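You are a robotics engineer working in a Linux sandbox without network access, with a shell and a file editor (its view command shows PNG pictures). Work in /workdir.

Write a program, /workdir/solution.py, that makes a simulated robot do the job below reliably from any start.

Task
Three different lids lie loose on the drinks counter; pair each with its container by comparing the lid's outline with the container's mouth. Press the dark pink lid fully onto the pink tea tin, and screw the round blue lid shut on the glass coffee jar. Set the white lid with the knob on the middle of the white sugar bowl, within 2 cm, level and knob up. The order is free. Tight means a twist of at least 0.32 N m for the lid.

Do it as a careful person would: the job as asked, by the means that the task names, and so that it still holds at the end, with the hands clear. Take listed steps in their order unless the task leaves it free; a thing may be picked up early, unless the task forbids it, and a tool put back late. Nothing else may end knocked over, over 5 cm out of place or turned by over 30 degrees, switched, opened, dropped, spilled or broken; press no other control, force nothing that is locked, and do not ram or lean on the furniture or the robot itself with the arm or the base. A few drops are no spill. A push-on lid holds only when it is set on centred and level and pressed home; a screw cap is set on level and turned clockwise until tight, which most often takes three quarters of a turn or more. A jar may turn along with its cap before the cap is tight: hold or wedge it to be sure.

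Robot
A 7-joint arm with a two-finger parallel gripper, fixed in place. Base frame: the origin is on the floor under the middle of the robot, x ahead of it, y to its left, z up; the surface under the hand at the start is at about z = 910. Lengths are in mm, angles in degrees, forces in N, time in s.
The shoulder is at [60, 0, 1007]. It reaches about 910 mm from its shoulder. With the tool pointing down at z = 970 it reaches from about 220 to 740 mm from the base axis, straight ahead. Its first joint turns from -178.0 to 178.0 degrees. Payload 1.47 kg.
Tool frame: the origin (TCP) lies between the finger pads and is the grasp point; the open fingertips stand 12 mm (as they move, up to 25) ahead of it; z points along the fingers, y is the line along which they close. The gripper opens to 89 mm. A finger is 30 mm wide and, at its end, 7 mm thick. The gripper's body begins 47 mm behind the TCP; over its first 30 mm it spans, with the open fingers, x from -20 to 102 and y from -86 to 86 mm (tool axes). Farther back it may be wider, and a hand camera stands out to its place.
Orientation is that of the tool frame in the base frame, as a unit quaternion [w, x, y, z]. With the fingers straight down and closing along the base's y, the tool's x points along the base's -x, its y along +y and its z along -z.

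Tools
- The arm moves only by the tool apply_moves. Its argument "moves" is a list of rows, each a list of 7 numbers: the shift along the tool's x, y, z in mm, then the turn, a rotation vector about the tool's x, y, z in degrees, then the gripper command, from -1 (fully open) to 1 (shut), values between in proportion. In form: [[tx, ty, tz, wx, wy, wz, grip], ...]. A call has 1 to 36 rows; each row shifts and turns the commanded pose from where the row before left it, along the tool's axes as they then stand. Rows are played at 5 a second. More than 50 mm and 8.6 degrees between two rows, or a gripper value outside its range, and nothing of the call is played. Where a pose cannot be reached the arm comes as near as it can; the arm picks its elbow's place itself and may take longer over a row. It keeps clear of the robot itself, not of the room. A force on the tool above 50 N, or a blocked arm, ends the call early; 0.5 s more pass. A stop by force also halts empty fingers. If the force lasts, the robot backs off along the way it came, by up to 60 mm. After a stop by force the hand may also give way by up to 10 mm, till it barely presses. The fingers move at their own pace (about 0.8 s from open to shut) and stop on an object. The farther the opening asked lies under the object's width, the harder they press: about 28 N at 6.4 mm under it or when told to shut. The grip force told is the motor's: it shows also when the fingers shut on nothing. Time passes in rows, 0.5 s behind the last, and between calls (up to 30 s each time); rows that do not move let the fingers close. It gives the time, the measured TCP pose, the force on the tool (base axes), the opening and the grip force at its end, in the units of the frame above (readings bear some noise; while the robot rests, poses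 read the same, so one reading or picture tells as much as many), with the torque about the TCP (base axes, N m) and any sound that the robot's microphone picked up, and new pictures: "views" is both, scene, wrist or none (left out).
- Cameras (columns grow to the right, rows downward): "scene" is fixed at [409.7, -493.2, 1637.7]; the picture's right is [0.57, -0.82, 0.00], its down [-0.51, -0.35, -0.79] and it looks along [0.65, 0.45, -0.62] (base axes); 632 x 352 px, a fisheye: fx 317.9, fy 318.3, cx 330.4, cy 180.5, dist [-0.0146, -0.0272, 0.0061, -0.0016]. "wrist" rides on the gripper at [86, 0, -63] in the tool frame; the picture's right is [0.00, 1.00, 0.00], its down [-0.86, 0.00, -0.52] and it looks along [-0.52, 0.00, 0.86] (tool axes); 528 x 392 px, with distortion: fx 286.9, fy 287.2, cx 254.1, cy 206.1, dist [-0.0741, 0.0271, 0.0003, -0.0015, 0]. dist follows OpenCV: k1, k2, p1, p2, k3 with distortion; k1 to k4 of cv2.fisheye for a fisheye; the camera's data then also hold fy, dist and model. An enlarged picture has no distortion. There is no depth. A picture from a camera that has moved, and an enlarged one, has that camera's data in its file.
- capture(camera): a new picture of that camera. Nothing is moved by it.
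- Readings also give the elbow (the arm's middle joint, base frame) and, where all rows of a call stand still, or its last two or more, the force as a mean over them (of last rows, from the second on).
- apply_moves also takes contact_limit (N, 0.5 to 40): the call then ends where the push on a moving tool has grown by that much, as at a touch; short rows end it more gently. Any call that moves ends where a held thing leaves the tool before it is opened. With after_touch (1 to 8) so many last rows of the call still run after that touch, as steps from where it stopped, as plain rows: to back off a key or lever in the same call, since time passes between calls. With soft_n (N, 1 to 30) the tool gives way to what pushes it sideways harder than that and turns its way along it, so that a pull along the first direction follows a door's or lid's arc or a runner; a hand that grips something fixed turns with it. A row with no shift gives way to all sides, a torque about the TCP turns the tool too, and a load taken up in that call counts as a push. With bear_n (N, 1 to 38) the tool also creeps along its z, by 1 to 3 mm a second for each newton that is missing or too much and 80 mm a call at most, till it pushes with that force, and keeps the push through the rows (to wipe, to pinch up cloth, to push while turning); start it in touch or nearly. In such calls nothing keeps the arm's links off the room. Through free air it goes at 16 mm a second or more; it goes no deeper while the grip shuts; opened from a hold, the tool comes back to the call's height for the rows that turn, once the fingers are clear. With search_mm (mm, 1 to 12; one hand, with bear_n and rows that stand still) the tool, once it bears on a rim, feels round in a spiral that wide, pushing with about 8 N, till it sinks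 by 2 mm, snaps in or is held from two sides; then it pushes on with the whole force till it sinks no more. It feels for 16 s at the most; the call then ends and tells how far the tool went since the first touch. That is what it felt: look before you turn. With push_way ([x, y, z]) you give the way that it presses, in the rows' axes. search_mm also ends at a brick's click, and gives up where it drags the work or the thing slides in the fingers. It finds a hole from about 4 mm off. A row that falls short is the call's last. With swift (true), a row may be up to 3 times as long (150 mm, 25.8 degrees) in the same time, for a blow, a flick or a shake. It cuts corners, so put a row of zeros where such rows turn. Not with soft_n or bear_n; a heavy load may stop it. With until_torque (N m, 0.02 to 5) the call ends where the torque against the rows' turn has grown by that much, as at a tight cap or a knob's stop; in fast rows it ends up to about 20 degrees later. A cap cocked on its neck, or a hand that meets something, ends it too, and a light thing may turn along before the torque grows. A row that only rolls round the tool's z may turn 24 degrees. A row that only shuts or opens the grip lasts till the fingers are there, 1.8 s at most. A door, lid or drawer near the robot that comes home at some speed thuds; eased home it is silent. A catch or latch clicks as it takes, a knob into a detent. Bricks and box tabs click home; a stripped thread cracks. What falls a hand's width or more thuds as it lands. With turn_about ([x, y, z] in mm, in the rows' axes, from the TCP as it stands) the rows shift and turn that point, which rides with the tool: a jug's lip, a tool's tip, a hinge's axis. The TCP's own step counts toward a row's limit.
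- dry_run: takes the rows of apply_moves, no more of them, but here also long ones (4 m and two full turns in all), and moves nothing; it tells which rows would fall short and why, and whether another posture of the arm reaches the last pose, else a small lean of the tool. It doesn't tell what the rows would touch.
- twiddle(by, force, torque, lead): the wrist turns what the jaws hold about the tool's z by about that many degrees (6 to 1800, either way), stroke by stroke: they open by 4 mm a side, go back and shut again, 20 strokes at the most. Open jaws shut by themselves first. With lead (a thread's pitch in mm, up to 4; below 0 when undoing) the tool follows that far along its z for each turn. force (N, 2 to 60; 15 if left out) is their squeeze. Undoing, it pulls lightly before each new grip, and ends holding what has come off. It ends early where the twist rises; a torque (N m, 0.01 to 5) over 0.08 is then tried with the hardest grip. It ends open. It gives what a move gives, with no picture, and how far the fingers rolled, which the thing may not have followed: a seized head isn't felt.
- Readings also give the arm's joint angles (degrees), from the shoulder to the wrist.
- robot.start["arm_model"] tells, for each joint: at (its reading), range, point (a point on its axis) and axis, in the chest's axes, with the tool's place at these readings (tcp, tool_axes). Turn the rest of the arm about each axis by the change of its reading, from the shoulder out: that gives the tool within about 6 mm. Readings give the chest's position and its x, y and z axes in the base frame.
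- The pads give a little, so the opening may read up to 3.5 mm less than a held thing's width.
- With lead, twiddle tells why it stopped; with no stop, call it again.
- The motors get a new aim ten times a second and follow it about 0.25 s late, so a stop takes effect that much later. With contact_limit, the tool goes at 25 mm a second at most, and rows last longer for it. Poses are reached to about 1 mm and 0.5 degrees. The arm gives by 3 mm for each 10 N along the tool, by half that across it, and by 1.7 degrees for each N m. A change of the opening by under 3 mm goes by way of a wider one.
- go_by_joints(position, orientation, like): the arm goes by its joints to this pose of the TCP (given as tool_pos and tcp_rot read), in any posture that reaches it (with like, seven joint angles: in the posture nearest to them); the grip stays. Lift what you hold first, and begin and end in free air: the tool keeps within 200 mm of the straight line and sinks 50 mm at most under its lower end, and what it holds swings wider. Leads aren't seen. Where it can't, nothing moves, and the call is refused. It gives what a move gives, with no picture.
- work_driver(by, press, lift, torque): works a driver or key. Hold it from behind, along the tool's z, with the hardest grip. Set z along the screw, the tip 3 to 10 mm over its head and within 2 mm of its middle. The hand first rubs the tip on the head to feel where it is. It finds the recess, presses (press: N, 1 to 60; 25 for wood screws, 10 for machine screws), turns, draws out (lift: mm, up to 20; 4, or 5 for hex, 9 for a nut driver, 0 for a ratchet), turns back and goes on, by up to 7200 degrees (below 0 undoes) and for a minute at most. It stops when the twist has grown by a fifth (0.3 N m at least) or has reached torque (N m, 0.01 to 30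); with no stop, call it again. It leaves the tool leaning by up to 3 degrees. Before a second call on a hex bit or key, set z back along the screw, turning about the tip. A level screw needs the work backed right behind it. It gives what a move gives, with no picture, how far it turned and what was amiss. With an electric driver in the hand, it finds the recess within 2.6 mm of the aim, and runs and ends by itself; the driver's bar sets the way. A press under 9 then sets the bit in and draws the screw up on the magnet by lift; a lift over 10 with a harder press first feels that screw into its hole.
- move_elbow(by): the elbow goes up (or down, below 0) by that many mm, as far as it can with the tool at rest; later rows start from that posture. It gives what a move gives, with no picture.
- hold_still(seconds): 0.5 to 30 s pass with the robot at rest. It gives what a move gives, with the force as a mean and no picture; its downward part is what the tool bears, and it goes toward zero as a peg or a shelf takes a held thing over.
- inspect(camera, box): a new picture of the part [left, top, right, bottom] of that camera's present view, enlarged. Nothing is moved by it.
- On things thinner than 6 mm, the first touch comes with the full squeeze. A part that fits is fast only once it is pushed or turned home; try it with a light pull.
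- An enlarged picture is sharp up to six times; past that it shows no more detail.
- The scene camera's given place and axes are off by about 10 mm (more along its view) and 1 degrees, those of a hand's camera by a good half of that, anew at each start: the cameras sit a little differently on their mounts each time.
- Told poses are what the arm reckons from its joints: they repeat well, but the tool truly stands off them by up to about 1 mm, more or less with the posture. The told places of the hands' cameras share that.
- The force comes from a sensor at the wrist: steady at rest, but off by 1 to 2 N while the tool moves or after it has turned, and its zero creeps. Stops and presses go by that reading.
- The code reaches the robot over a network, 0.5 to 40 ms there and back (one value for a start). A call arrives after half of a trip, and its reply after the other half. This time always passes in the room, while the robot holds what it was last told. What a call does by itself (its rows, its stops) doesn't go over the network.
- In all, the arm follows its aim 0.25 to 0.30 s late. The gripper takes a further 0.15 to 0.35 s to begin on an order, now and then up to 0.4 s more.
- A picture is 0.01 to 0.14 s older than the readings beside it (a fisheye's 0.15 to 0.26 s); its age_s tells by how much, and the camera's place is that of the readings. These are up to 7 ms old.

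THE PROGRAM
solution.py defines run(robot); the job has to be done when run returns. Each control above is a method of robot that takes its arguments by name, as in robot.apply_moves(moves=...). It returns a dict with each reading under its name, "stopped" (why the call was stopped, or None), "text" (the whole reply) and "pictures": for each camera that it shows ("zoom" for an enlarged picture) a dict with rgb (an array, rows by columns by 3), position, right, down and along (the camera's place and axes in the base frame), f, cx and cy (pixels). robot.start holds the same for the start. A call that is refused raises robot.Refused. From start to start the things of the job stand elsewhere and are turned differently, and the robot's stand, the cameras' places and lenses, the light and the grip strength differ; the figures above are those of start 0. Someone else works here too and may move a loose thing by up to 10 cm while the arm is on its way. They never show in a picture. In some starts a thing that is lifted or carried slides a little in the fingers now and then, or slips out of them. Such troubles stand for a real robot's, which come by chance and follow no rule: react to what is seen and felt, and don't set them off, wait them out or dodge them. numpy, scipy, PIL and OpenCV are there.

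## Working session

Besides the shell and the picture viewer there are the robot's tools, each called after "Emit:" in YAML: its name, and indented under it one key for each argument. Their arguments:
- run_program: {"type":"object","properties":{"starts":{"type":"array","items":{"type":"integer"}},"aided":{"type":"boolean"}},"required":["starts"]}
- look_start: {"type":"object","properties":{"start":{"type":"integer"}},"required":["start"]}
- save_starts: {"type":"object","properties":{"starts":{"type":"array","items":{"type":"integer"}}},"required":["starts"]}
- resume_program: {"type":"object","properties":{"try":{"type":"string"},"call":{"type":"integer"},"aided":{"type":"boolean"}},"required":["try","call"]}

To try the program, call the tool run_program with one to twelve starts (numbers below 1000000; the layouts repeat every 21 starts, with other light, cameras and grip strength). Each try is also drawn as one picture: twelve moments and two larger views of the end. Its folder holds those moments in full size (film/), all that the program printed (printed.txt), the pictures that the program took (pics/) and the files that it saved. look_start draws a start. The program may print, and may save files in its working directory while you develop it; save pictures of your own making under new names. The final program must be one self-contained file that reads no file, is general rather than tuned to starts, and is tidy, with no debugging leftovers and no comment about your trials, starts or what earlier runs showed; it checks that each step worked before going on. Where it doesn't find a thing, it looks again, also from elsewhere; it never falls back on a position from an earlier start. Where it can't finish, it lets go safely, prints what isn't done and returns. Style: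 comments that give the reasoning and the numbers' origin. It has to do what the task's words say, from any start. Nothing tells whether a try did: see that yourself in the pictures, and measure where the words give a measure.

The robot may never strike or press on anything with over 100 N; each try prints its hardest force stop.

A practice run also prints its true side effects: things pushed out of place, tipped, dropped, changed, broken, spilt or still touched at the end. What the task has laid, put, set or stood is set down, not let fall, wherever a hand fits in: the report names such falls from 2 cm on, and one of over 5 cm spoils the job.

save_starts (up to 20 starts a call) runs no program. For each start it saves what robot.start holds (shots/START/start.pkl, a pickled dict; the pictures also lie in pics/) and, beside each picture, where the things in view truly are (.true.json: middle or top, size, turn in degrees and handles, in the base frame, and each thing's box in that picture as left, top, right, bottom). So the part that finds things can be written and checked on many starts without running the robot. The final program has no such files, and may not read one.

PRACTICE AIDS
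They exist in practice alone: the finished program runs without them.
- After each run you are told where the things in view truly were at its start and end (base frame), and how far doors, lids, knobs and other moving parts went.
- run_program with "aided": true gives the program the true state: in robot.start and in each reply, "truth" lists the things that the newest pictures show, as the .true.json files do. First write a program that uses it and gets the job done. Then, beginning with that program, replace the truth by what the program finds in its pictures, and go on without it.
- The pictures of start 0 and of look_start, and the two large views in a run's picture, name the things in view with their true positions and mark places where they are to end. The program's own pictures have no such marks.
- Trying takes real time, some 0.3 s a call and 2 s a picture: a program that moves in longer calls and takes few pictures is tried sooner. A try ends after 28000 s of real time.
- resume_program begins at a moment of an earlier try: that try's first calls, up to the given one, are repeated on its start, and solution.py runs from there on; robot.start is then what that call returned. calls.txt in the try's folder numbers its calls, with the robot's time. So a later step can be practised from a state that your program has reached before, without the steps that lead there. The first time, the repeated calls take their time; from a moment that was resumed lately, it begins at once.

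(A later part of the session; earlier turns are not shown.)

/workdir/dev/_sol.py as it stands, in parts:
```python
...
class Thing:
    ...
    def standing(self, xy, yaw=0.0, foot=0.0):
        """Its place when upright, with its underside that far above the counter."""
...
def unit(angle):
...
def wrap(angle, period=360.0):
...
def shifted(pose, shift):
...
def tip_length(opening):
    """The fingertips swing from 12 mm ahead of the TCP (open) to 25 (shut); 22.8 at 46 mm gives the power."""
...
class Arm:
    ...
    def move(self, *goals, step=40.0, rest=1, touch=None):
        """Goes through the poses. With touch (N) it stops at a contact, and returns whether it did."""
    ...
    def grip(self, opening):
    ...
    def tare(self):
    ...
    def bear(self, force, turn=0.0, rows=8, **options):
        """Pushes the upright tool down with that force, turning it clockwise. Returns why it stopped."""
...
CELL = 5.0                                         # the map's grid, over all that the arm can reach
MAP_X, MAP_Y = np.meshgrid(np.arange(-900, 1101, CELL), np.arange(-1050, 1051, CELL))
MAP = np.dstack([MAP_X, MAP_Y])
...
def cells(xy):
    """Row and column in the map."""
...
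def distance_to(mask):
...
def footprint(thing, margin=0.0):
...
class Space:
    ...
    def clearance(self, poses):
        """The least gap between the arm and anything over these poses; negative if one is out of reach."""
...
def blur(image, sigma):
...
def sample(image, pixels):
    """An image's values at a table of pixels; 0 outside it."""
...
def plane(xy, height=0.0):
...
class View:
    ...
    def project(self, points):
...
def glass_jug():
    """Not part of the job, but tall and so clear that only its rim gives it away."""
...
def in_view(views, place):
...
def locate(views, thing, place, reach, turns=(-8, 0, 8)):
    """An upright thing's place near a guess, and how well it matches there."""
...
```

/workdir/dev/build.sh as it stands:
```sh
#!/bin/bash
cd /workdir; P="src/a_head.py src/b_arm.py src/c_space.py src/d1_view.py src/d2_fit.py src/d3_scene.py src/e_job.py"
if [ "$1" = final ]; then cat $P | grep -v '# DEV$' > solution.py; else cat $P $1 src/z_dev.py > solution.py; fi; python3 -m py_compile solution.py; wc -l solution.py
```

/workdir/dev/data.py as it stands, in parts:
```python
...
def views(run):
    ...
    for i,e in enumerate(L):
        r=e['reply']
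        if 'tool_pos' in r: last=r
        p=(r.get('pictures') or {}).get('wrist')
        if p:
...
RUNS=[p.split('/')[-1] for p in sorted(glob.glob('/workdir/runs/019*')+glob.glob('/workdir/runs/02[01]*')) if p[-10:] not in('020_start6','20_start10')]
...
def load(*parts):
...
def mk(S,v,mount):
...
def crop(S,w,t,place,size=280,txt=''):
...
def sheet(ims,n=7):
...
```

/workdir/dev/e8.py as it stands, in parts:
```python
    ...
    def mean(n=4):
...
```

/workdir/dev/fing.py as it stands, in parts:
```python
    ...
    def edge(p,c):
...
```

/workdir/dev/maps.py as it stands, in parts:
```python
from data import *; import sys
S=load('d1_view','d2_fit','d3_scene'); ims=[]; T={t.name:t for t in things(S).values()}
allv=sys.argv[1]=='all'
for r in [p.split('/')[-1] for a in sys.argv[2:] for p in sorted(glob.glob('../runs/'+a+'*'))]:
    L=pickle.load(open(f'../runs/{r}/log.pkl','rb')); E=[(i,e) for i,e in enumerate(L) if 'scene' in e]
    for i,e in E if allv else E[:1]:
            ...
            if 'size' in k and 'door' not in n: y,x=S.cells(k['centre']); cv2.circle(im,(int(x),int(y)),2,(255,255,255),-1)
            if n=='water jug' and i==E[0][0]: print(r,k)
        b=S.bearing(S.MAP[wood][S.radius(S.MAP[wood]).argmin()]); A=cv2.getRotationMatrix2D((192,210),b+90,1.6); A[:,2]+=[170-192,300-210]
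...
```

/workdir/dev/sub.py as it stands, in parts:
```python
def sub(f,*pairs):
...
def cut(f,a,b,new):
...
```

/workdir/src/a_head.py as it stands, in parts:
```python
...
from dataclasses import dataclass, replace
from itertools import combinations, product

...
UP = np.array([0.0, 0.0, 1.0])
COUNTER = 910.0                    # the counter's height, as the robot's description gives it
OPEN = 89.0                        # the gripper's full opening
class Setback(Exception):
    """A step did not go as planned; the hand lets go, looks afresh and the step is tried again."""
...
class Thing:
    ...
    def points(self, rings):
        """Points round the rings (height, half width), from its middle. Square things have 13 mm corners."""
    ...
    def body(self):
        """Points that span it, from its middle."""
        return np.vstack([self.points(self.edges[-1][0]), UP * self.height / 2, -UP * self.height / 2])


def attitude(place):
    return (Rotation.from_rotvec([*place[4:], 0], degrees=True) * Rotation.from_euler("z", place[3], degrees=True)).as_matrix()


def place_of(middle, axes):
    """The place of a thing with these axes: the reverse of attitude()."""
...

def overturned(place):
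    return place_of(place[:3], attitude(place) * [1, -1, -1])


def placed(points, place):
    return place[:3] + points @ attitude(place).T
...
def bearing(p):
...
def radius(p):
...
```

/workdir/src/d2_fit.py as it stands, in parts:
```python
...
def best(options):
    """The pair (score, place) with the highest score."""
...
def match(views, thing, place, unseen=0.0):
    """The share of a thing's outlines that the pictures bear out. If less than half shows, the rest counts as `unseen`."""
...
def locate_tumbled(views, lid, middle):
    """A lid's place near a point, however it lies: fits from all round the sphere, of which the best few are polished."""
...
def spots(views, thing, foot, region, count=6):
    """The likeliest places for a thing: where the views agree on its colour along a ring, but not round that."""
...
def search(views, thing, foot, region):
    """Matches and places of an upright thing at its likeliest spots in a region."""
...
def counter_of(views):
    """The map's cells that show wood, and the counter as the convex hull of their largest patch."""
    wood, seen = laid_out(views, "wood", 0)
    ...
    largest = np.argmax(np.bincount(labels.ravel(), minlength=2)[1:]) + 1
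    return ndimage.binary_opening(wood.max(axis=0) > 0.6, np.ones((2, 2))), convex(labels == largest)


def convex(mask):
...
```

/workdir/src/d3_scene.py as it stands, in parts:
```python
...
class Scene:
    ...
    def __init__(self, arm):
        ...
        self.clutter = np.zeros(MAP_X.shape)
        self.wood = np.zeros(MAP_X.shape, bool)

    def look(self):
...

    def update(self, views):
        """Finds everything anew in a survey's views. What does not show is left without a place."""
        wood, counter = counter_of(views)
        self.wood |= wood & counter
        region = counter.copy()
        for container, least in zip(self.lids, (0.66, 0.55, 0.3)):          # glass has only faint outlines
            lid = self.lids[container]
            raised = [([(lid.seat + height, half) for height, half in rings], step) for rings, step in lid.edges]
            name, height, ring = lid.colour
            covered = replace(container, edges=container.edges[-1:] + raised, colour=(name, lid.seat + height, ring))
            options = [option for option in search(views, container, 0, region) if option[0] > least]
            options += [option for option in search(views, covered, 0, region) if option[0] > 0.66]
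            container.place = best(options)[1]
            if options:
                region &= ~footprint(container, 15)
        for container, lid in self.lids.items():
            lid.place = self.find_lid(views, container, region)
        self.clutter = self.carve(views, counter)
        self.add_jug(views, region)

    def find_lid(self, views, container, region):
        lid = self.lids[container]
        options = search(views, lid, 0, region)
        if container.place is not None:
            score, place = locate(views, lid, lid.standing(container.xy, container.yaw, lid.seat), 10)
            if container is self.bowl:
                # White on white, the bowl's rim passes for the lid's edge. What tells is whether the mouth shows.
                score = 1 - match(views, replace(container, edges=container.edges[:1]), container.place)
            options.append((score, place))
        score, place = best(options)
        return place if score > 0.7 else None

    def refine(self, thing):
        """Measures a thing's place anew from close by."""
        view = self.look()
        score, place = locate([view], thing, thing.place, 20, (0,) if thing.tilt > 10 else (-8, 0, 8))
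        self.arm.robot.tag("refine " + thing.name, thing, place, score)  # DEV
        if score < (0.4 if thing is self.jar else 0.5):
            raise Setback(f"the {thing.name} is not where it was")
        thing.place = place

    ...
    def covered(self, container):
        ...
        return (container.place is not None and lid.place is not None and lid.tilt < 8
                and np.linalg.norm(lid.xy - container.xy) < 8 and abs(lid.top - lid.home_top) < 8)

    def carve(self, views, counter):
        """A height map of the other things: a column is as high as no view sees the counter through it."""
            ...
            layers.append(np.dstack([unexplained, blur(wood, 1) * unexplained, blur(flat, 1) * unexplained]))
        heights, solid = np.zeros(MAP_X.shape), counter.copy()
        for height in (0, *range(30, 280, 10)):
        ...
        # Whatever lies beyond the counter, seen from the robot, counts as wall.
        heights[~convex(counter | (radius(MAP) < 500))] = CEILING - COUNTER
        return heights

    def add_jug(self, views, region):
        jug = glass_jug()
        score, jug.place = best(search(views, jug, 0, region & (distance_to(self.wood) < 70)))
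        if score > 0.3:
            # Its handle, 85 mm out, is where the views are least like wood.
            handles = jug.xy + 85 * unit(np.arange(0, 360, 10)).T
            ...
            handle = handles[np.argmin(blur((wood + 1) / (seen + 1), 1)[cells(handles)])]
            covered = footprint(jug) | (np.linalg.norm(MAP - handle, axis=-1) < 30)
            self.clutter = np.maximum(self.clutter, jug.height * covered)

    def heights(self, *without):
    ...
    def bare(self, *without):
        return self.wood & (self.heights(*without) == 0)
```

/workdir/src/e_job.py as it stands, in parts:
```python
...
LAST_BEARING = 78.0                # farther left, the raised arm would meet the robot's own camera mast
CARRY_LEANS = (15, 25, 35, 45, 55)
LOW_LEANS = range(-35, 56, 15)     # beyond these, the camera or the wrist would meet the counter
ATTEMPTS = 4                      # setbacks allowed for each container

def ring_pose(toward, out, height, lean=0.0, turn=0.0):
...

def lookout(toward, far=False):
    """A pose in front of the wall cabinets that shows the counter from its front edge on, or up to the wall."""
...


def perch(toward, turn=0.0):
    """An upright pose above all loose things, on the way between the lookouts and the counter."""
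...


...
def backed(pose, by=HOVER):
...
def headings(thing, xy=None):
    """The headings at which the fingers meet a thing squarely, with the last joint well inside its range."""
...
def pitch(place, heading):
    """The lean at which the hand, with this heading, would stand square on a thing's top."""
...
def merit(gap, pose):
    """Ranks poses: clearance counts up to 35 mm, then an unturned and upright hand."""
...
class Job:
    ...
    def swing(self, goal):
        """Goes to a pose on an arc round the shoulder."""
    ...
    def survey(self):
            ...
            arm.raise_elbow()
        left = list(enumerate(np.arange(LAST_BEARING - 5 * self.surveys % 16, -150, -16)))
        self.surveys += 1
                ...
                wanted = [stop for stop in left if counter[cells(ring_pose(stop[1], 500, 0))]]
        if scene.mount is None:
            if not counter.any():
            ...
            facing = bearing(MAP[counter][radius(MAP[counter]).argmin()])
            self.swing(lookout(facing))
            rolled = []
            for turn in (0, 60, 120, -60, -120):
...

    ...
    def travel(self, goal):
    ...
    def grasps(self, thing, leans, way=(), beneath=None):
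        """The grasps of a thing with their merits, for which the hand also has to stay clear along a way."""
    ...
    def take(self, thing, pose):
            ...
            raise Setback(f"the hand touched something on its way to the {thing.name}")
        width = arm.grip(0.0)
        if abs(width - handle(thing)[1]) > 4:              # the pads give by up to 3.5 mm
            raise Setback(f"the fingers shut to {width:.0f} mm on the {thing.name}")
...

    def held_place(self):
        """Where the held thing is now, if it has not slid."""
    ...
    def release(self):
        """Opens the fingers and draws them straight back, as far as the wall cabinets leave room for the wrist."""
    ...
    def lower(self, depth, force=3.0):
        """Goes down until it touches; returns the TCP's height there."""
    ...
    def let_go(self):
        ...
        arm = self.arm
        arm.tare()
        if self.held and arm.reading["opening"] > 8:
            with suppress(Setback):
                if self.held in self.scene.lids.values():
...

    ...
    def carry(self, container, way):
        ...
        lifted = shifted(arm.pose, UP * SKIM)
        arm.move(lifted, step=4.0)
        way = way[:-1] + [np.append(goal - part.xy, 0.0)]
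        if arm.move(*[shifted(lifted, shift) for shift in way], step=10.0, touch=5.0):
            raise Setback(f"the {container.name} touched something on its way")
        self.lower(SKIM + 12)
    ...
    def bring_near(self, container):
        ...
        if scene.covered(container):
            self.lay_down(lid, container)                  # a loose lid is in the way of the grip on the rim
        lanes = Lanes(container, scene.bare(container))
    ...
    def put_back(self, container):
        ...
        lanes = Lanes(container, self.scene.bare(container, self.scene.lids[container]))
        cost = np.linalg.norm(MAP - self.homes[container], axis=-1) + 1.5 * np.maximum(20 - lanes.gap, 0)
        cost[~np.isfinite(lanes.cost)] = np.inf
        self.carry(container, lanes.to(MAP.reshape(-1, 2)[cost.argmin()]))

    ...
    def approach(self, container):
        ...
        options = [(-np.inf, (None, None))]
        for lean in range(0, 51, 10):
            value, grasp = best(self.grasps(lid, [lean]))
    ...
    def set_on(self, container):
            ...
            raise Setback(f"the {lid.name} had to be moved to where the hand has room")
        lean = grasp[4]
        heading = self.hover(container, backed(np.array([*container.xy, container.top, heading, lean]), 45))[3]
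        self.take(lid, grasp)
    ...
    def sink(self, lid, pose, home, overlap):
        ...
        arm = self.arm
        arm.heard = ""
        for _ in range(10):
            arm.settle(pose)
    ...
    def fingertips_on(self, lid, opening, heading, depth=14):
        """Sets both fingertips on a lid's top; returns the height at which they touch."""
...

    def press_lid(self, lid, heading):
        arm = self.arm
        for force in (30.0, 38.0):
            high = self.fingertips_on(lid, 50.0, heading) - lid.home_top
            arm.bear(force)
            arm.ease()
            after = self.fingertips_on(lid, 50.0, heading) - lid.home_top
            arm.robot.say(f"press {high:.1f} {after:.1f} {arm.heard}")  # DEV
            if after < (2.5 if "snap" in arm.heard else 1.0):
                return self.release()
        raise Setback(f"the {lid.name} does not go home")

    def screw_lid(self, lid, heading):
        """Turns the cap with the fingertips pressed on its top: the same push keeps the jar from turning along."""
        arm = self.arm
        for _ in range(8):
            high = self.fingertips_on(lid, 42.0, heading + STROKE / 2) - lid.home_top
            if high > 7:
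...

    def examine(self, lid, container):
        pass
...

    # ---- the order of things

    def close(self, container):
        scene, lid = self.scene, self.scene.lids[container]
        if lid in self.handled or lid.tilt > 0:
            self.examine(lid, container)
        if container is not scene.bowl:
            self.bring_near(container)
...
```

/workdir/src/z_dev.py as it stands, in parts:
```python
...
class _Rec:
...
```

View /workdir/dev/m.png

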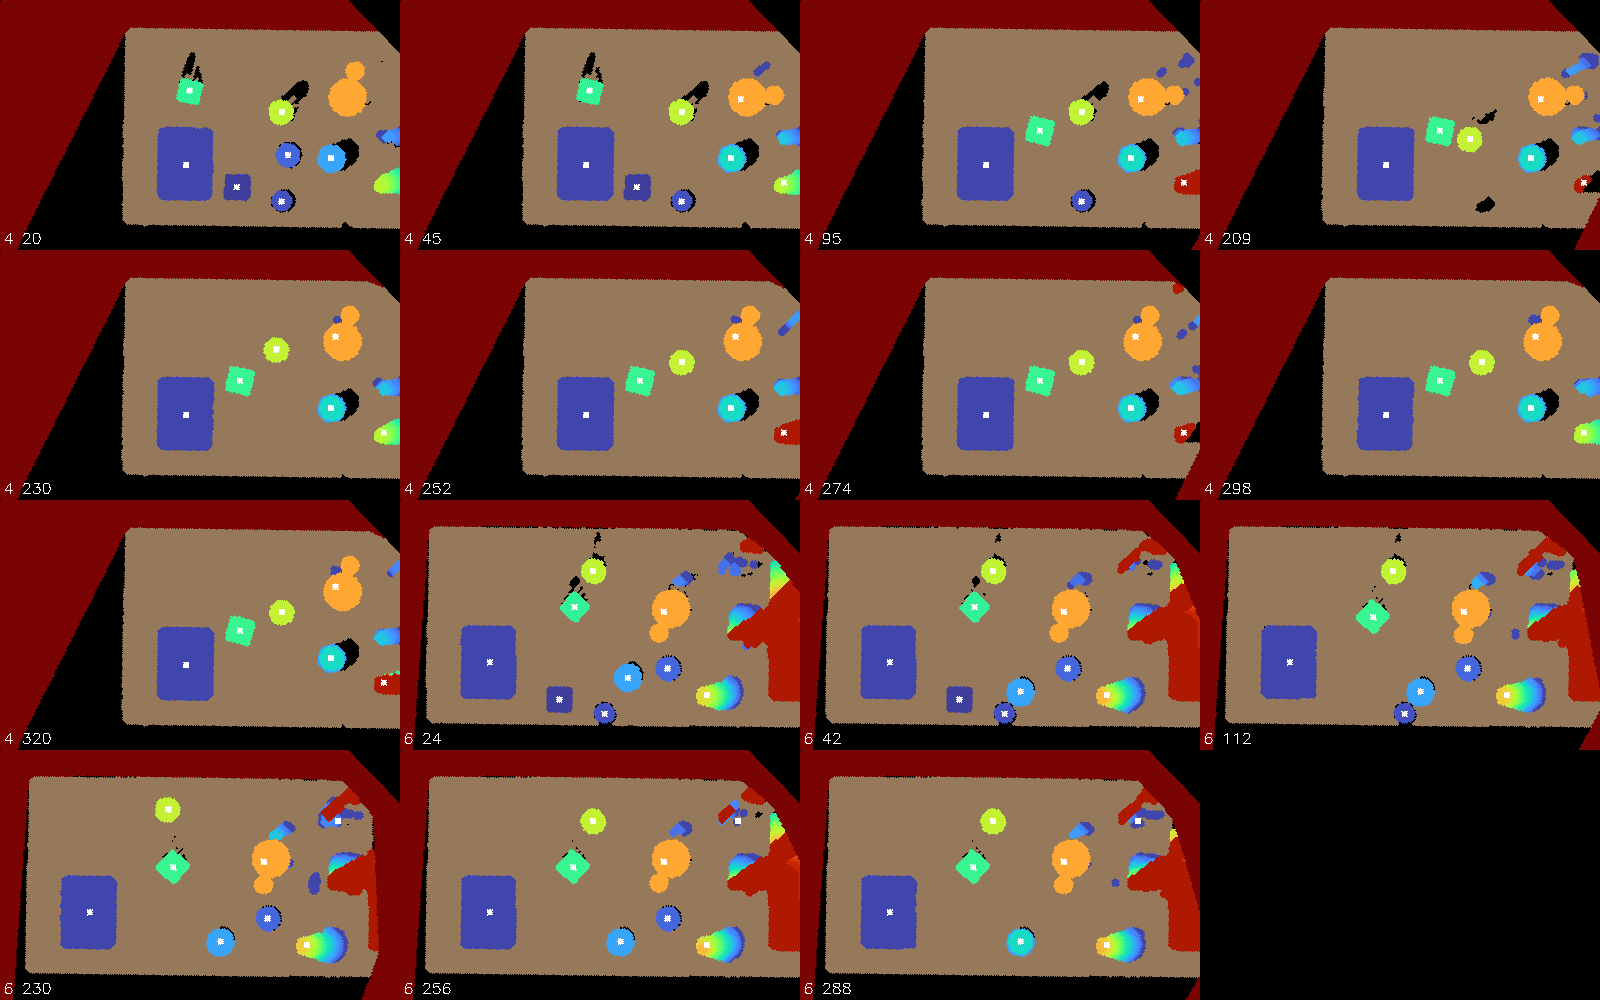

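```bash
cd /workdir/dev; python3 show.py 023_start4 190 196 'coffee jar'; python3 show.py 023_start4 215 221 'coffee jar'; python3 show.py 023_start0 112 117 'coffee jar';python3 show.py 023_start0 225 230 'coffee jar'; cat > t_jug.py <<'E'
from data import *; import sys
S=load('d1_view','d2_fit','d3_scene'); ims=[]; J=S.glass_jug(); big=S.replace(J,edges=[([(0,100),(210,100)],(1,0,0))])
for r in ('023_start0','023_start4','023_start6'):
    L=pickle.load(open(f'../runs/{r}/log.pkl','rb')); m=[e['scene']['mount'] for e in L if 'scene' in e][0]
    k=[e['truth']['water jug'] for e in L if 'water jug' in e['truth']][0]; c=np.array(k['centre'][:2])-22*S.unit(k['yaw']); p=J.standing(c)
    W=[mk(S,v,m) for v in views(r) if 'survey' in v['stack'] and v['reading']['tool_pos'][2]>1300 and v['i']<70]
    for w in S.in_view(W,p)[:5]:
        for h,o in ((170,70),(160,90),(130,95),(100,90),(70,70)): cv2.circle(w.bgr,tuple(np.int32(w.project(S.plane(c+o*S.unit(k['yaw']),h)).round())),0,(0,0,255))
        ims.append(crop(S,w,big,p,380))
sheet(ims,5)
E
python3 t_jug.py
```

```text
190 screw_lid/refine/look capture {'camera': 'wrist'} | [177,561,991] y-154.0 t0
191 hover/travel/move 9  t302.9 [168.1,527.7,1124.6] F[-0.5,-0.3,0] T[0.08,-0.09,-0.05] o88.7 g0.0   | [177,561,991] y-154.0 t0
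192 hover/refine/look capture {'camera': 'wrist'} | [177,561,991] y-154.0 t0
193 take/settle/move 3  t304.2 [170.6,539.8,1108.4] F[-1,-0.3,-0.2] T[0.08,-0.17,-0.1] o88.7 g0.1   | [177,561,991] y-154.0 t0
194 take/settle/move 2  t305.1 [171.6,539,1108.2] F[-0.8,-0.4,0] T[0.08,-0.14,-0.07] o88.7 g0.0   | [177,561,991] y-154.0 t0
195 carry/take/move 9 {'contact_limit': 5.0} t307.5 [175.9,559,1079.8] F[0.4,-0.3,-0.6] T[0.09,0.03,0.03] o88.7 g0.0   | [177,561,991] y-154.0 t0
215 carry/take/move 9 {'contact_limit': 5.0} t342.3 [206.1,571.2,1079] F[0.7,-0.2,0.3] T[-0.01,0.06,0.08] o88.4 g0.0   | [206,574,991] y-154.0 t0
216 carry/take/grip 2  t344.4 [206.4,571.5,1079.2] F[0.2,-0.3,-0.1] T[0.04,0.04,0.01] o65.6 g27.9   | [206,574,991] y-154.0 t0
217 put_back/carry/move 4  t345.8 [207.1,571.4,1090.9] F[-0.1,-0.1,-5.3] T[0.01,0,-0.01] o65.6 g28.1   | [206,574,1003] y-154.0 t0
218 put_back/carry/move 36 {'contact_limit': 5.0} t358.0 [233.8,756.7,1090.7] F[0,-1.6,-5.1] T[-0.02,0.02,-0.01] o65.6 g27.7   | [234,760,1003] y-154.0 t0
219 put_back/carry/move 17 {'contact_limit': 5.0} t363.6 [280,672,1090.6] F[0.1,0.6,-4.8] T[-0.12,-0.01,0.04] o65.6 g27.5   | [280,675,1003] y-154.0 t0
220 carry/lower/move 13 {'contact_limit': 3.0} t366.0 [280.7,672.4,1079.2] F[0,-0.3,-3.1] T[0.14,-0.03,-0.07] o65.6 g28.0  stopped in row 9: the force on the tool changed by as much as was asked | [281,676,992] y-154.0 t0
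112 carry/take/grip 2  t194.2 [566.5,519.9,1071.1] F[-1,1.3,-0.2] T[0.07,0.03,-0.01] o59.3 g28.0   | [568,521,992] y40.0 t0
113 bring_near/carry/move 4  t195.6 [567,520.4,1082] F[-0.2,-0.2,-5.2] T[0.03,-0.01,0] o59.3 g27.4   | [569,521,1002] y40.0 t0
114 bring_near/carry/move 22 {'contact_limit': 5.0} t200.2 [545.2,434.5,1084.4] F[-0.8,-0.5,-0.3] T[-0.13,0.02,-0.03] o59.3 g27.6  stopped in row 13: the force on the tool changed by as much as was asked | [550,438,992] y39.0 t0
115 run/let_go/tare hold_still {'seconds': 0.5} t201.2 [545.5,434.7,1084.5] F[-0.1,-1.1,-0.1] T[-0.23,-0.1,-0.05] o59.3 g27.5   | [550,438,992] y39.0 t0
116 let_go/lower/move 16 {'contact_limit': 3.0} t202.4 [544.8,434.8,1084.4] F[0.1,-0.8,-1.3] T[-0.16,-0.1,-0.01] o59.3 g27.7  stopped in row 3: the force on the tool changed by as much as was asked | [550,439,992] y39.0 t0
225 carry/take/grip 2  t361.8 [495.8,365.9,1079.2] F[-0.1,0,0.1] T[0.03,0,0] o65.4 g28.0   | [498,367,991] y36.0 t0
226 put_back/carry/move 4  t363.1 [496.4,366.1,1093.3] F[1.1,-0.8,2.4] T[-0.03,-0.06,-0.02] o65.0 g27.1   | [499,366,992] y37.0 t0
227 put_back/carry/move 25 {'contact_limit': 5.0} t365.4 [515.6,391.1,1094.3] F[-0.7,-1.3,3.3] T[-0.03,-0.04,-0.01] o65.0 g26.6  stopped in row 5: the force on the tool changed by as much as was asked | [516,389,993] y37.0 t2
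228 run/let_go/tare hold_still {'seconds': 0.5} t366.4 [515.4,391,1094.3] F[-0.6,-1.4,4.4] T[-0.05,0.01,0.01] o65.0 g26.8   | [516,389,992] y37.0 t2
229 let_go/lower/move 16 {'contact_limit': 3.0} t367.6 [515.8,390.7,1094.3] F[-0.8,-1,0.7] T[-0.06,-0.01,-0.01] o65.0 g26.8  stopped in row 3: the force on the tool changed by as much as was asked | [516,389,993] y37.0 t2
```

View /workdir/dev/m.png

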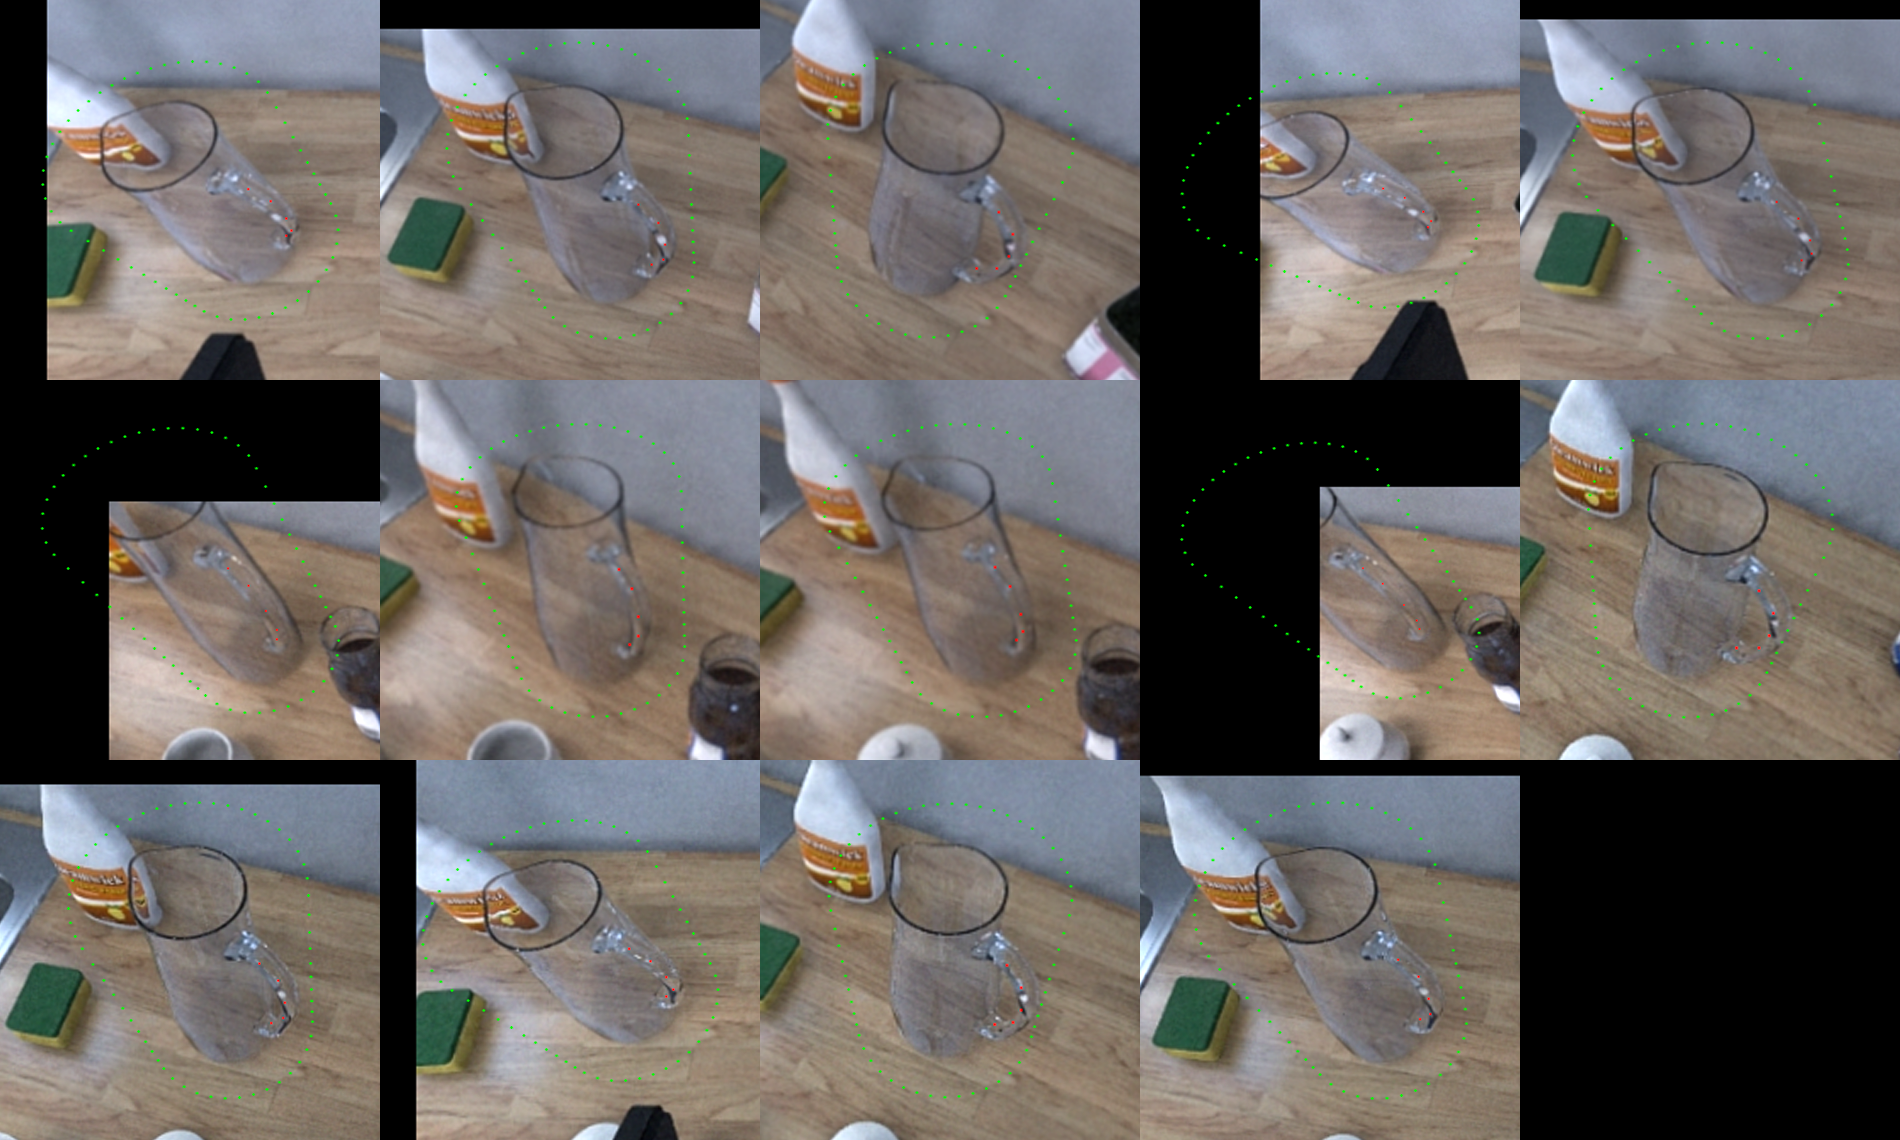

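```bash
cd /workdir/dev; cat > t_jug2.py <<'E'
from data import *; import sys
S=load('d1_view','d2_fit','d3_scene'); J=S.glass_jug(); M=pickle.load(open('mounts.pkl','rb'))
for r in RUNS+['023_start0','023_start4','023_start6']:
    L=pickle.load(open(f'../runs/{r}/log.pkl','rb')); m=M[r] if r in M else [e['scene']['mount'] for e in L if 'scene' in e][0]
    k=[e['truth']['water jug'] for e in L if 'water jug' in e['truth']]
    if not k: continue
    k=k[0]; c=np.array(k['centre'][:2])-22*S.unit(k['yaw']); p=J.standing(c)
    W=[mk(S,v,m) for v in views(r) if 'survey' in v['stack'] and v['reading']['tool_pos'][2]>1320 and v['i']<20]
    s,q=S.locate(W,J,p,20); A=np.arange(0,360,10); o=f'{r} {s:.2f} {(q-p)[:2]}'
    for pts in ([(55,175)],[(55,175),(75,168),(92,140),(92,100),(65,68)]):
      for ks in (15,25):
        tot=0
        for w in W:
            d=cv2.morphologyEx(S.blur(w.colour[...,1],1),cv2.MORPH_BLACKHAT,np.ones((ks,ks)))*w.seen
            tot=tot+S.sample(S.blur(np.minimum(d,.2),1.5),w.project(np.array([S.plane(q[:2]+rr*S.unit(A).T,h) for rr,h in pts]))).sum(0)
        a=A[tot.argmax()]; o+=f' | {S.wrap(a-k["yaw"]):4.0f} {tot[abs(S.wrap(A-a))>40].max()/tot.max():.2f}'
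    print(o)
E
python3 t_jug2.py 2>/dev/null; python3 - <<'E'
import pickle,glob
for f in sorted(glob.glob('/workdir/runs/02[0-3]*/log.pkl')):
    L=pickle.load(open(f,'rb'))
    for i,e in enumerate(L):
        if e['stack'][-2:]==['carry','move'] and L[i-1]['stack'][-1]=='grip': print((round(e['reply']['opening']),round(e['reply']['wrist_force'][2]-L[i-2]['reply']['wrist_force'][2],1)),end=' ')
E
```

```text
019_start0 0.75 [-4.3   1.63] |   -5 0.76 |    5 0.75 |    5 0.65 |    5 0.68
019_start1 0.71 [-2.9  -0.69] |    5 0.85 |   -5 0.75 |  -15 0.67 |  -15 0.54
019_start3 0.85 [-1.46  2.65] |   -5 0.43 |   -5 0.48 |    5 0.47 |    5 0.53
020_start11 0.82 [1.66 1.19] |    5 0.25 |    5 0.31 |    5 0.37 |    5 0.47
020_start2 0.78 [-2.73  1.82] |    5 0.67 |    5 0.74 |   -5 0.63 |   -5 0.67
020_start4 0.33 [-2.82 -0.69] |    5 0.51 |    5 0.89 |   -5 0.55 |   -5 0.57
020_start5 0.82 [-2.54  2.28] |   -5 0.77 |   -5 0.67 |   -5 0.48 |   -5 0.51
020_start7 0.80 [-1.24  1.53] |   -5 0.21 |    5 0.26 |    5 0.34 |    5 0.39
020_start8 0.80 [-0.95  2.16] |    5 0.55 |    5 0.57 |    5 0.62 |    5 0.57
020_start9 0.79 [-1.41  1.68] |    5 0.28 |    5 0.42 |    5 0.34 |    5 0.38
021_start12 0.67 [-1.99  2.84] |   -5 0.57 |   -5 0.66 |   -5 0.58 |   -5 0.70
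021_start13 0.77 [-1.04  2.16] |  -85 0.69 |   -5 0.60 |    5 0.60 |    5 0.53
021_start14 0.79 [-2.56  1.59] |    5 0.20 |    5 0.32 |   -5 0.40 |   -5 0.54
021_start15 0.38 [2.66 0.27] |   -5 0.39 |   -5 0.40 |   -5 0.40 |   -5 0.42
021_start16 0.76 [-2.52  2.36] |    5 0.43 |    5 0.48 |   -5 0.58 |    5 0.62
021_start17 0.80 [0.64 2.31] |   -5 0.46 |   -5 0.44 |   -5 0.59 |   -5 0.56
021_start19 0.72 [-2.11 -0.07] |    5 0.19 |    5 0.20 |    5 0.46 |    5 0.48
021_start20 0.87 [0.67 7.05] |    5 0.23 |    5 0.31 |    5 0.31 |    5 0.40
021_start39 0.98 [1.61 0.12] |    0 0.35 |    0 0.41 |    0 0.56 |    0 0.61
023_start0 0.79 [-3.94  2.64] |   -5 0.73 |    5 0.63 |   -5 0.91 |    5 0.89
023_start4 0.65 [-1.86 -0.56] |    5 0.65 |    5 0.86 |   -5 0.68 |   -5 0.83
023_start6 0.78 [-1.41  0.71] |    5 0.57 |    5 0.75 |   -5 0.80 |    5 0.82
(74, -2.7) (82, -2.4) (59, -5.2) (65, -5.1) (60, -5.0) (58, -5.0) (74, 0.8) (59, -5.1) (74, -2.7) (82, -2.6) (59, -5.2) (66, -5.2) (60, -5.2) (64, -5.5) (60, -5.0) (66, -5.4) (74, -2.4) (82, -2.5) (59, -5.5) (66, -5.4) (58, -5.3) (65, -5.3) (74, -2.6) (82, -2.5) (58, -5.6) (65, -5.4) (74, -2.1) (82, -2.7) (60, -5.1) (66, -5.1) (74, -2.4) (82, -2.9) (59, -5.3) (65, -5.7) (74, -2.7) (82, -2.9) (58, -5.7) (66, -5.3) (59, -5.3) (66, -5.4) (59, -5.4) (65, -5.4) (74, -2.5) (82, -2.3) (60, -5.0) (65, -5.3) (74, -2.6) (82, -2.8) (58, -5.5) (65, -5.2) (59, -5.1) (60, -4.9) (65, 2.2) (65, -5.5) (74, -2.7) (59, -5.2) (66, -5.0) (66, -5.6) (64, -5.2) (74, -2.5) (59, -5.7) (66, -5.4) (65, -5.1) 
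```

```bash
cd /workdir/dev; python3 - <<'E'
from sub import *
cut('d3_scene.py','            # Its handle, 85','            covered = footprint(jug)','''            # The handle, an arc 55 to 92 mm from the axis, is greyer than what is round it.
            ways = unit(np.arange(0, 360, 10)).T
            arcs = np.array([plane(jug.xy + out * ways, height) for out, height in ((55, 175), (75, 168), (92, 140), (92, 100), (65, 68))])
            votes = np.zeros(len(ways))
            for view in views:
                greyer = cv2.morphologyEx(blur(view.colour[..., 1], 1), cv2.MORPH_BLACKHAT, np.ones((19, 19)))
                votes += [2, 1, 1, 1, 1] @ sample(blur(np.minimum(greyer, 0.2) * view.seen, 1.5), view.project(arcs))
            handle = jug.xy + 80 * ways[votes.argmax()]
''')
cut('d3_scene.py','    def update(','    def refine(','''    def update(self, views):
        """Finds everything anew in a survey's views. What does not show is left without a place."""
        self.counter = counter_of(views)
        region = self.counter.copy()
        for container in self.lids:
            container.place = self.find_container(views, container, region)
            if container.place is not None:
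                region &= ~footprint(container, 5)
        for container, lid in self.lids.items():
            lid.place = self.find_lid(views, container, region)
        self.clutter = np.maximum(self.carve(views), self.jug_heights(views, region))
        self.uncluttered |= self.counter & (self.clutter == 0)

    def find_container(self, views, container, region):
        """Looks for a container both open and with its lid on."""
        lid = self.lids[container]
        raised = [([(lid.seat + height, half) for height, half in rings], step) for rings, step in lid.edges]
        name, height, ring = lid.colour
        covered = replace(container, edges=container.edges[-1:] + raised, colour=(name, lid.seat + height, ring))
        least = {self.bowl: 0.66, self.tin: 0.55, self.jar: 0.3}[container]     # glass has only faint outlines
        options = [option for option in search(views, container, 0, region) if option[0] > least]
        options += [option for option in search(views, covered, 0, region) if option[0] > 0.66]
        if not options and container.place is not None:
            # With a lid askew on it, it looks like neither; but its body still shows.
            body = locate(views, replace(container, edges=container.edges[-1:]), container.place, 20)
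            options = [body] if body[0] > least else []
        return best(options)[1]

    def find_lid(self, views, container, region):
        """Looks for a lid upright on the counter or on its container and, failing that, lying anyhow."""
        lid = self.lids[container]
        options = search(views, lid, 0, region)
        if container.place is not None:
            score, place = locate(views, lid, lid.standing(container.xy, container.yaw, lid.seat), 10)
            if container is self.bowl:
                # White on white, the bowl's rim passes for the lid's edge. What tells is whether the mouth shows.
                score = 1 - match(views, replace(container, edges=container.edges[:1]), container.place)
            options.append((score + 0.1, place))                               # the container hides some outline
        if best(options)[0] < 0.9:
            for xy in spots(views, lid, 12, region, 3):
                score, place = locate_tumbled(views, lid, plane(xy, 22))
                if region[cells(place)] and -10 < replace(lid, place=place).foot < 35:
                    options.append((score - 0.03, place))
        # Where something else has stood all along, such as the paper cup, a middling match is not enough.
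        score, place = best((score - 0.35 * (not self.uncluttered[cells(place)]), place) for score, place in options)
        return place if score > 0.5 else None

''')
sub('d3_scene.py',("        self.wood = np.zeros(MAP_X.shape, bool)\n","        self.counter = np.zeros(MAP_X.shape, bool)\n        self.uncluttered = np.zeros(MAP_X.shape, bool)     # where, at some time, there were no other things\n"),
("def carve(self, views, counter)","def carve(self, views)"),("np.zeros(MAP_X.shape), counter.copy()","np.zeros(MAP_X.shape), self.counter.copy()"),("~convex(counter |","~convex(self.counter |"),
("def add_jug","def jug_heights"),(" & (distance_to(self.wood) < 70)",""),("if score > 0.3:","if score > 0.45:"),
("            self.clutter = np.maximum(self.clutter, jug.height * covered)\n","            return jug.height * covered\n        return 0.0\n"),("return self.wood &","return self.counter &"))
sub('d2_fit.py',("The map's cells that show wood, and the counter as the convex hull of their largest patch.","The counter on the map: the convex hull of the largest patch of wood."),("ndimage.binary_opening(wood.max(axis=0) > 0.6, np.ones((2, 2))), ",""))
sub('z_dev.py',("sc.wood","sc.counter"))
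cut('e_job.py','def lookout(','def perch(','''def lookouts(offset):
    """Poses in front of the wall cabinets that by turns show the counter up to the wall and from its front edge on."""
    poses = [ring_pose(toward, *((345, 465, 61), (330, 420, 50))[index % 2])
             for index, toward in enumerate(np.arange(LAST_BEARING - offset, -150, -16))]
    return [ring_pose(LAST_BEARING - 4, 330, 420, 50, turn=25)] + poses


''')
cut('e_job.py','        left = list(enumerate(','        if scene.mount is None','''        left = dict(enumerate(lookouts(5 * self.surveys % 16)))
        self.surveys += 1
        views, wanted = [], list(left)
        while wanted:
            self.swing(left.pop(min(wanted, key=lambda stop: abs(left[stop][3] - arm.pose[3]))))
            views.append(scene.look())
            counter = counter_of(views)
            known = counter.sum() * CELL ** 2 > 300 ** 2                       # a smaller patch may be anything brown
            wanted = [stop for stop, pose in left.items() if not known or counter[cells(ring_pose(pose[3], 500, 0))]]
''')
sub('e_job.py',("            self.swing(lookout(facing))\n","            self.swing(ring_pose(facing, 330, 420, 50))\n"),
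("        arm.move(lifted, step=4.0)\n","""        arm.move(lifted, step=4.0)
        if arm.load()[2] > -1.2:                           # the tin weighs 2.5 N, the jar 5
            raise Setback(f"the {container.name} did not come up with the hand")
"""),("        width = arm.grip(0.0)\n","        arm.tare()\n        width = arm.grip(0.0)\n"),
("""np.maximum(20 - lanes.gap, 0)
        cost[~np.isfinite(lanes.cost)] = np.inf
""","""np.maximum(20 - lanes.gap, 0)
        cost += 0.03 * lanes.cost
"""),("LOW_LEANS = range(-35, 56, 15)     #","LOW_LEANS = (-35, -20, 0, 20, 40, 55)      #"))
cut('e_job.py','    def press_lid(','    def screw_lid(','''    def press_lid(self, lid, heading):
        """Presses the lid home with the fingertips. It snaps as it goes in, by about 1.3 mm."""
        arm = self.arm
        for force in (30.0, 38.0, 38.0):
            high = self.fingertips_on(lid, 50.0, heading) - lid.home_top
            if high > 6:
                raise Setback(f"the {lid.name} sits high on the rim")
            arm.bear(force)
            arm.robot.say(f"press {high:.1f} {arm.heard}")  # DEV
            self.release()
            self.scene.refine(lid)
            if "snap" in arm.heard:
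                return
        if high > 1.6:
            raise Setback(f"the {lid.name} does not go home")

''')
sub('e_job.py',('''        arm.heard = ""
        for _ in range(10)''','''        for _ in range(10)'''),("        lean = grasp[4]\n","        if container is scene.tin:\n            arm.heard = \"\"\n        lean = grasp[4]\n"))
cut('e_job.py','    def examine(','    # ---- the order','''    def examine(self, container):
        """Finds out from close by how a container's lid lies."""
        scene, lid = self.scene, self.scene.lids[container]
        space, views = self.space(), []
        for turn in (-70, 0, 70):
            poses = [backed(np.array([*lid.xy, lid.top, bearing(lid.xy) + turn * (1 - lean / 80), lean]), by)
                     for by, lean in product((70, 45, 120, 170), (0, 20, 40))]
            for pose in islice((pose for pose in poses if space.clearance([pose]) > 15), 1):
                self.travel(pose)
                views.append(scene.look())
        score, place = locate_tumbled(views, lid, lid.place[:3])
        self.arm.robot.tag("examine " + lid.name, lid, place, score)  # DEV
        if score < 0.5:
            raise Setback(f"the {lid.name} is not where it was")
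        # The outline is the same either way up. On its edge, a lid is taken to face as before; else a touch tells.
        normal = attitude(place)[:, 2]
        on_edge = abs(normal[2]) < 0.5
        lid.place = place if normal @ (attitude(lid.place)[:, 2] if on_edge else UP) > 0 else lid.overturned(place)
        if not on_edge and not self.feel_top(container):
            lid.place = lid.overturned(lid.place)
        self.arm.robot.say(f"examine {lid.name} {score:.2f} tilt {lid.tilt:.0f} foot {lid.foot:.1f}")  # DEV
        if lid.tilt < 5:
            foot = lid.place[2] - lid.height / 2 - COUNTER
            lid.place = lid.standing(lid.xy, lid.yaw, foot if foot > 5 else 0.0)

    def feel_top(self, container):
        """Feels with shut fingers where a lid's top or knob should be; if it is there, that also gives its height."""
        arm, lid = self.arm, self.scene.lids[container]
        space, options = self.space(lid, self.beneath(container)), []
        for heading, lean in product(headings(lid), LOW_LEANS):
            pose = backed(np.array([*placed(UP * lid.height / 2, lid.place), heading, lean]), tip_length(0))
            value = merit(space.clearance([backed(pose, 10), backed(pose, 25)]), pose)
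            options.append((value - abs(lean - pitch(lid.place, heading)), pose))
        value, pose = best(options)
        if value == -np.inf:
            raise Setback(f"there is no room to feel for the {lid.name}")
        self.travel(backed(pose, 25))
        arm.grip(2.0)
        touched = arm.move(backed(pose, -6), step=2.0, touch=2.5)
        if touched and lid.tilt < 5 and pose[4] == 0:
            lid.place = shifted(lid.place, UP * (arm.position[2] - pose[2]))
        arm.move(backed(pose, 25), step=12.0)
        arm.grip(OPEN)
        return touched

    def beneath(self, container):
        """The container, if its lid lies on it in any way."""
        return container if self.scene.lids[container].place[2] > container.top - 12 else None

    def lay_down(self, container):
        """Takes a container's lid as it lies and sets it on a free spot, turned as far toward upright as can be."""
        arm, lid = self.arm, self.scene.lids[container]
        options = [(-np.inf, (None, 0))]
        for (value, grasp), lean in product(self.grasps(lid, LOW_LEANS, beneath=self.beneath(container)), range(-35, 56, 5)):
            askew = abs(wrap(pitch(lid.place, grasp[3]) + lean - grasp[4]))
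            options.append((value - askew - 0.2 * abs(lean), (grasp, lean)))
        grasp, lean = best(options)[1]
        # Half a metre out, the hand can lean both ways.
        room = np.minimum(distance_to(self.scene.heights(lid) > 40), distance_to(~self.scene.bare(lid)) + 50)
        cost = 0.1 * np.linalg.norm(MAP - lid.xy, axis=-1) - np.minimum(room, 130)
        cost[(np.abs(radius(MAP) - 470) > 50) | (room < 80)] = np.inf
        space = self.space(lid)
        while np.isfinite(cost.min()):
            spot = MAP.reshape(-1, 2)[cost.argmin()]
            pose = np.array([*spot, COUNTER + 30, bearing(spot), lean])
            if space.clearance([pose, backed(pose), shifted(pose, UP * 55)]) > 10:
                self.take(lid, grasp)
                arm.move(shifted(arm.pose, UP * 30), step=10.0)
                self.travel(shifted(pose, UP * 55))
                self.lower(75)
                lid.place = self.held_place()
                return self.release()
            cost[np.linalg.norm(MAP - spot, axis=-1) < 25] = np.inf
        raise Setback(f"there is no free spot for the {lid.name}")

    def make_ready(self, container):
        """Sees to it that a lid lies upright where the hand can take it, or else properly on its container."""
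        lid = self.scene.lids[container]
        for _ in range(6):
            if lid in self.handled or lid.tilt > 0:
                self.examine(container)
            if self.scene.covered(container):
                return
            if lid.tilt == 0 and not self.beneath(container) and self.grasps(lid, UPRIGHT_OR_LEANING if container is self.scene.bowl else [0]):
                return
            self.lay_down(container)
        raise Setback(f"the {lid.name} does not come to lie upright")

''')
sub('e_job.py',("""        if lid in self.handled or lid.tilt > 0:
            self.examine(lid, container)
""","        self.make_ready(container)\n"),("self.lay_down(lid, container)                  #","self.lay_down(container)                       #"),("self.lay_down(lid, container)","self.lay_down(container)"),
("for lean in range(0, 51, 10):","for lean in BOWL_LEANS:"),("UPRIGHT_OR_LEANING","BOWL_LEANS"),("LOW_LEANS = (","BOWL_LEANS = (0, 10, 20, 30, 40, 50)\nLOW_LEANS = ("))
sub('a_head.py',('''def overturned(place):
    return place_of(place[:3], attitude(place) * [1, -1, -1])


''',''),('''-UP * self.height / 2])
''','''-UP * self.height / 2])

    def overturned(self, place):
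        """The place at which it has the same outline, but lies the other way up."""
        middle = self.points(self.edges[-1][0]).mean(axis=0)
        return place_of(placed(2 * middle, place), attitude(place) * [1, -1, -1])
'''),("combinations, product","combinations, islice, product"))
sub('d3_scene.py',("abs(lid.top - lid.home_top) < 8)","abs(lid.top - lid.home_top) < 0.35 * (container.height - lid.seat))"))
E
sed -i 's/^ATTEMPTS = 4 /ATTEMPTS = 5 /' ../src/e_job.py; ./build.sh
```

```text
1431 solution.py
```

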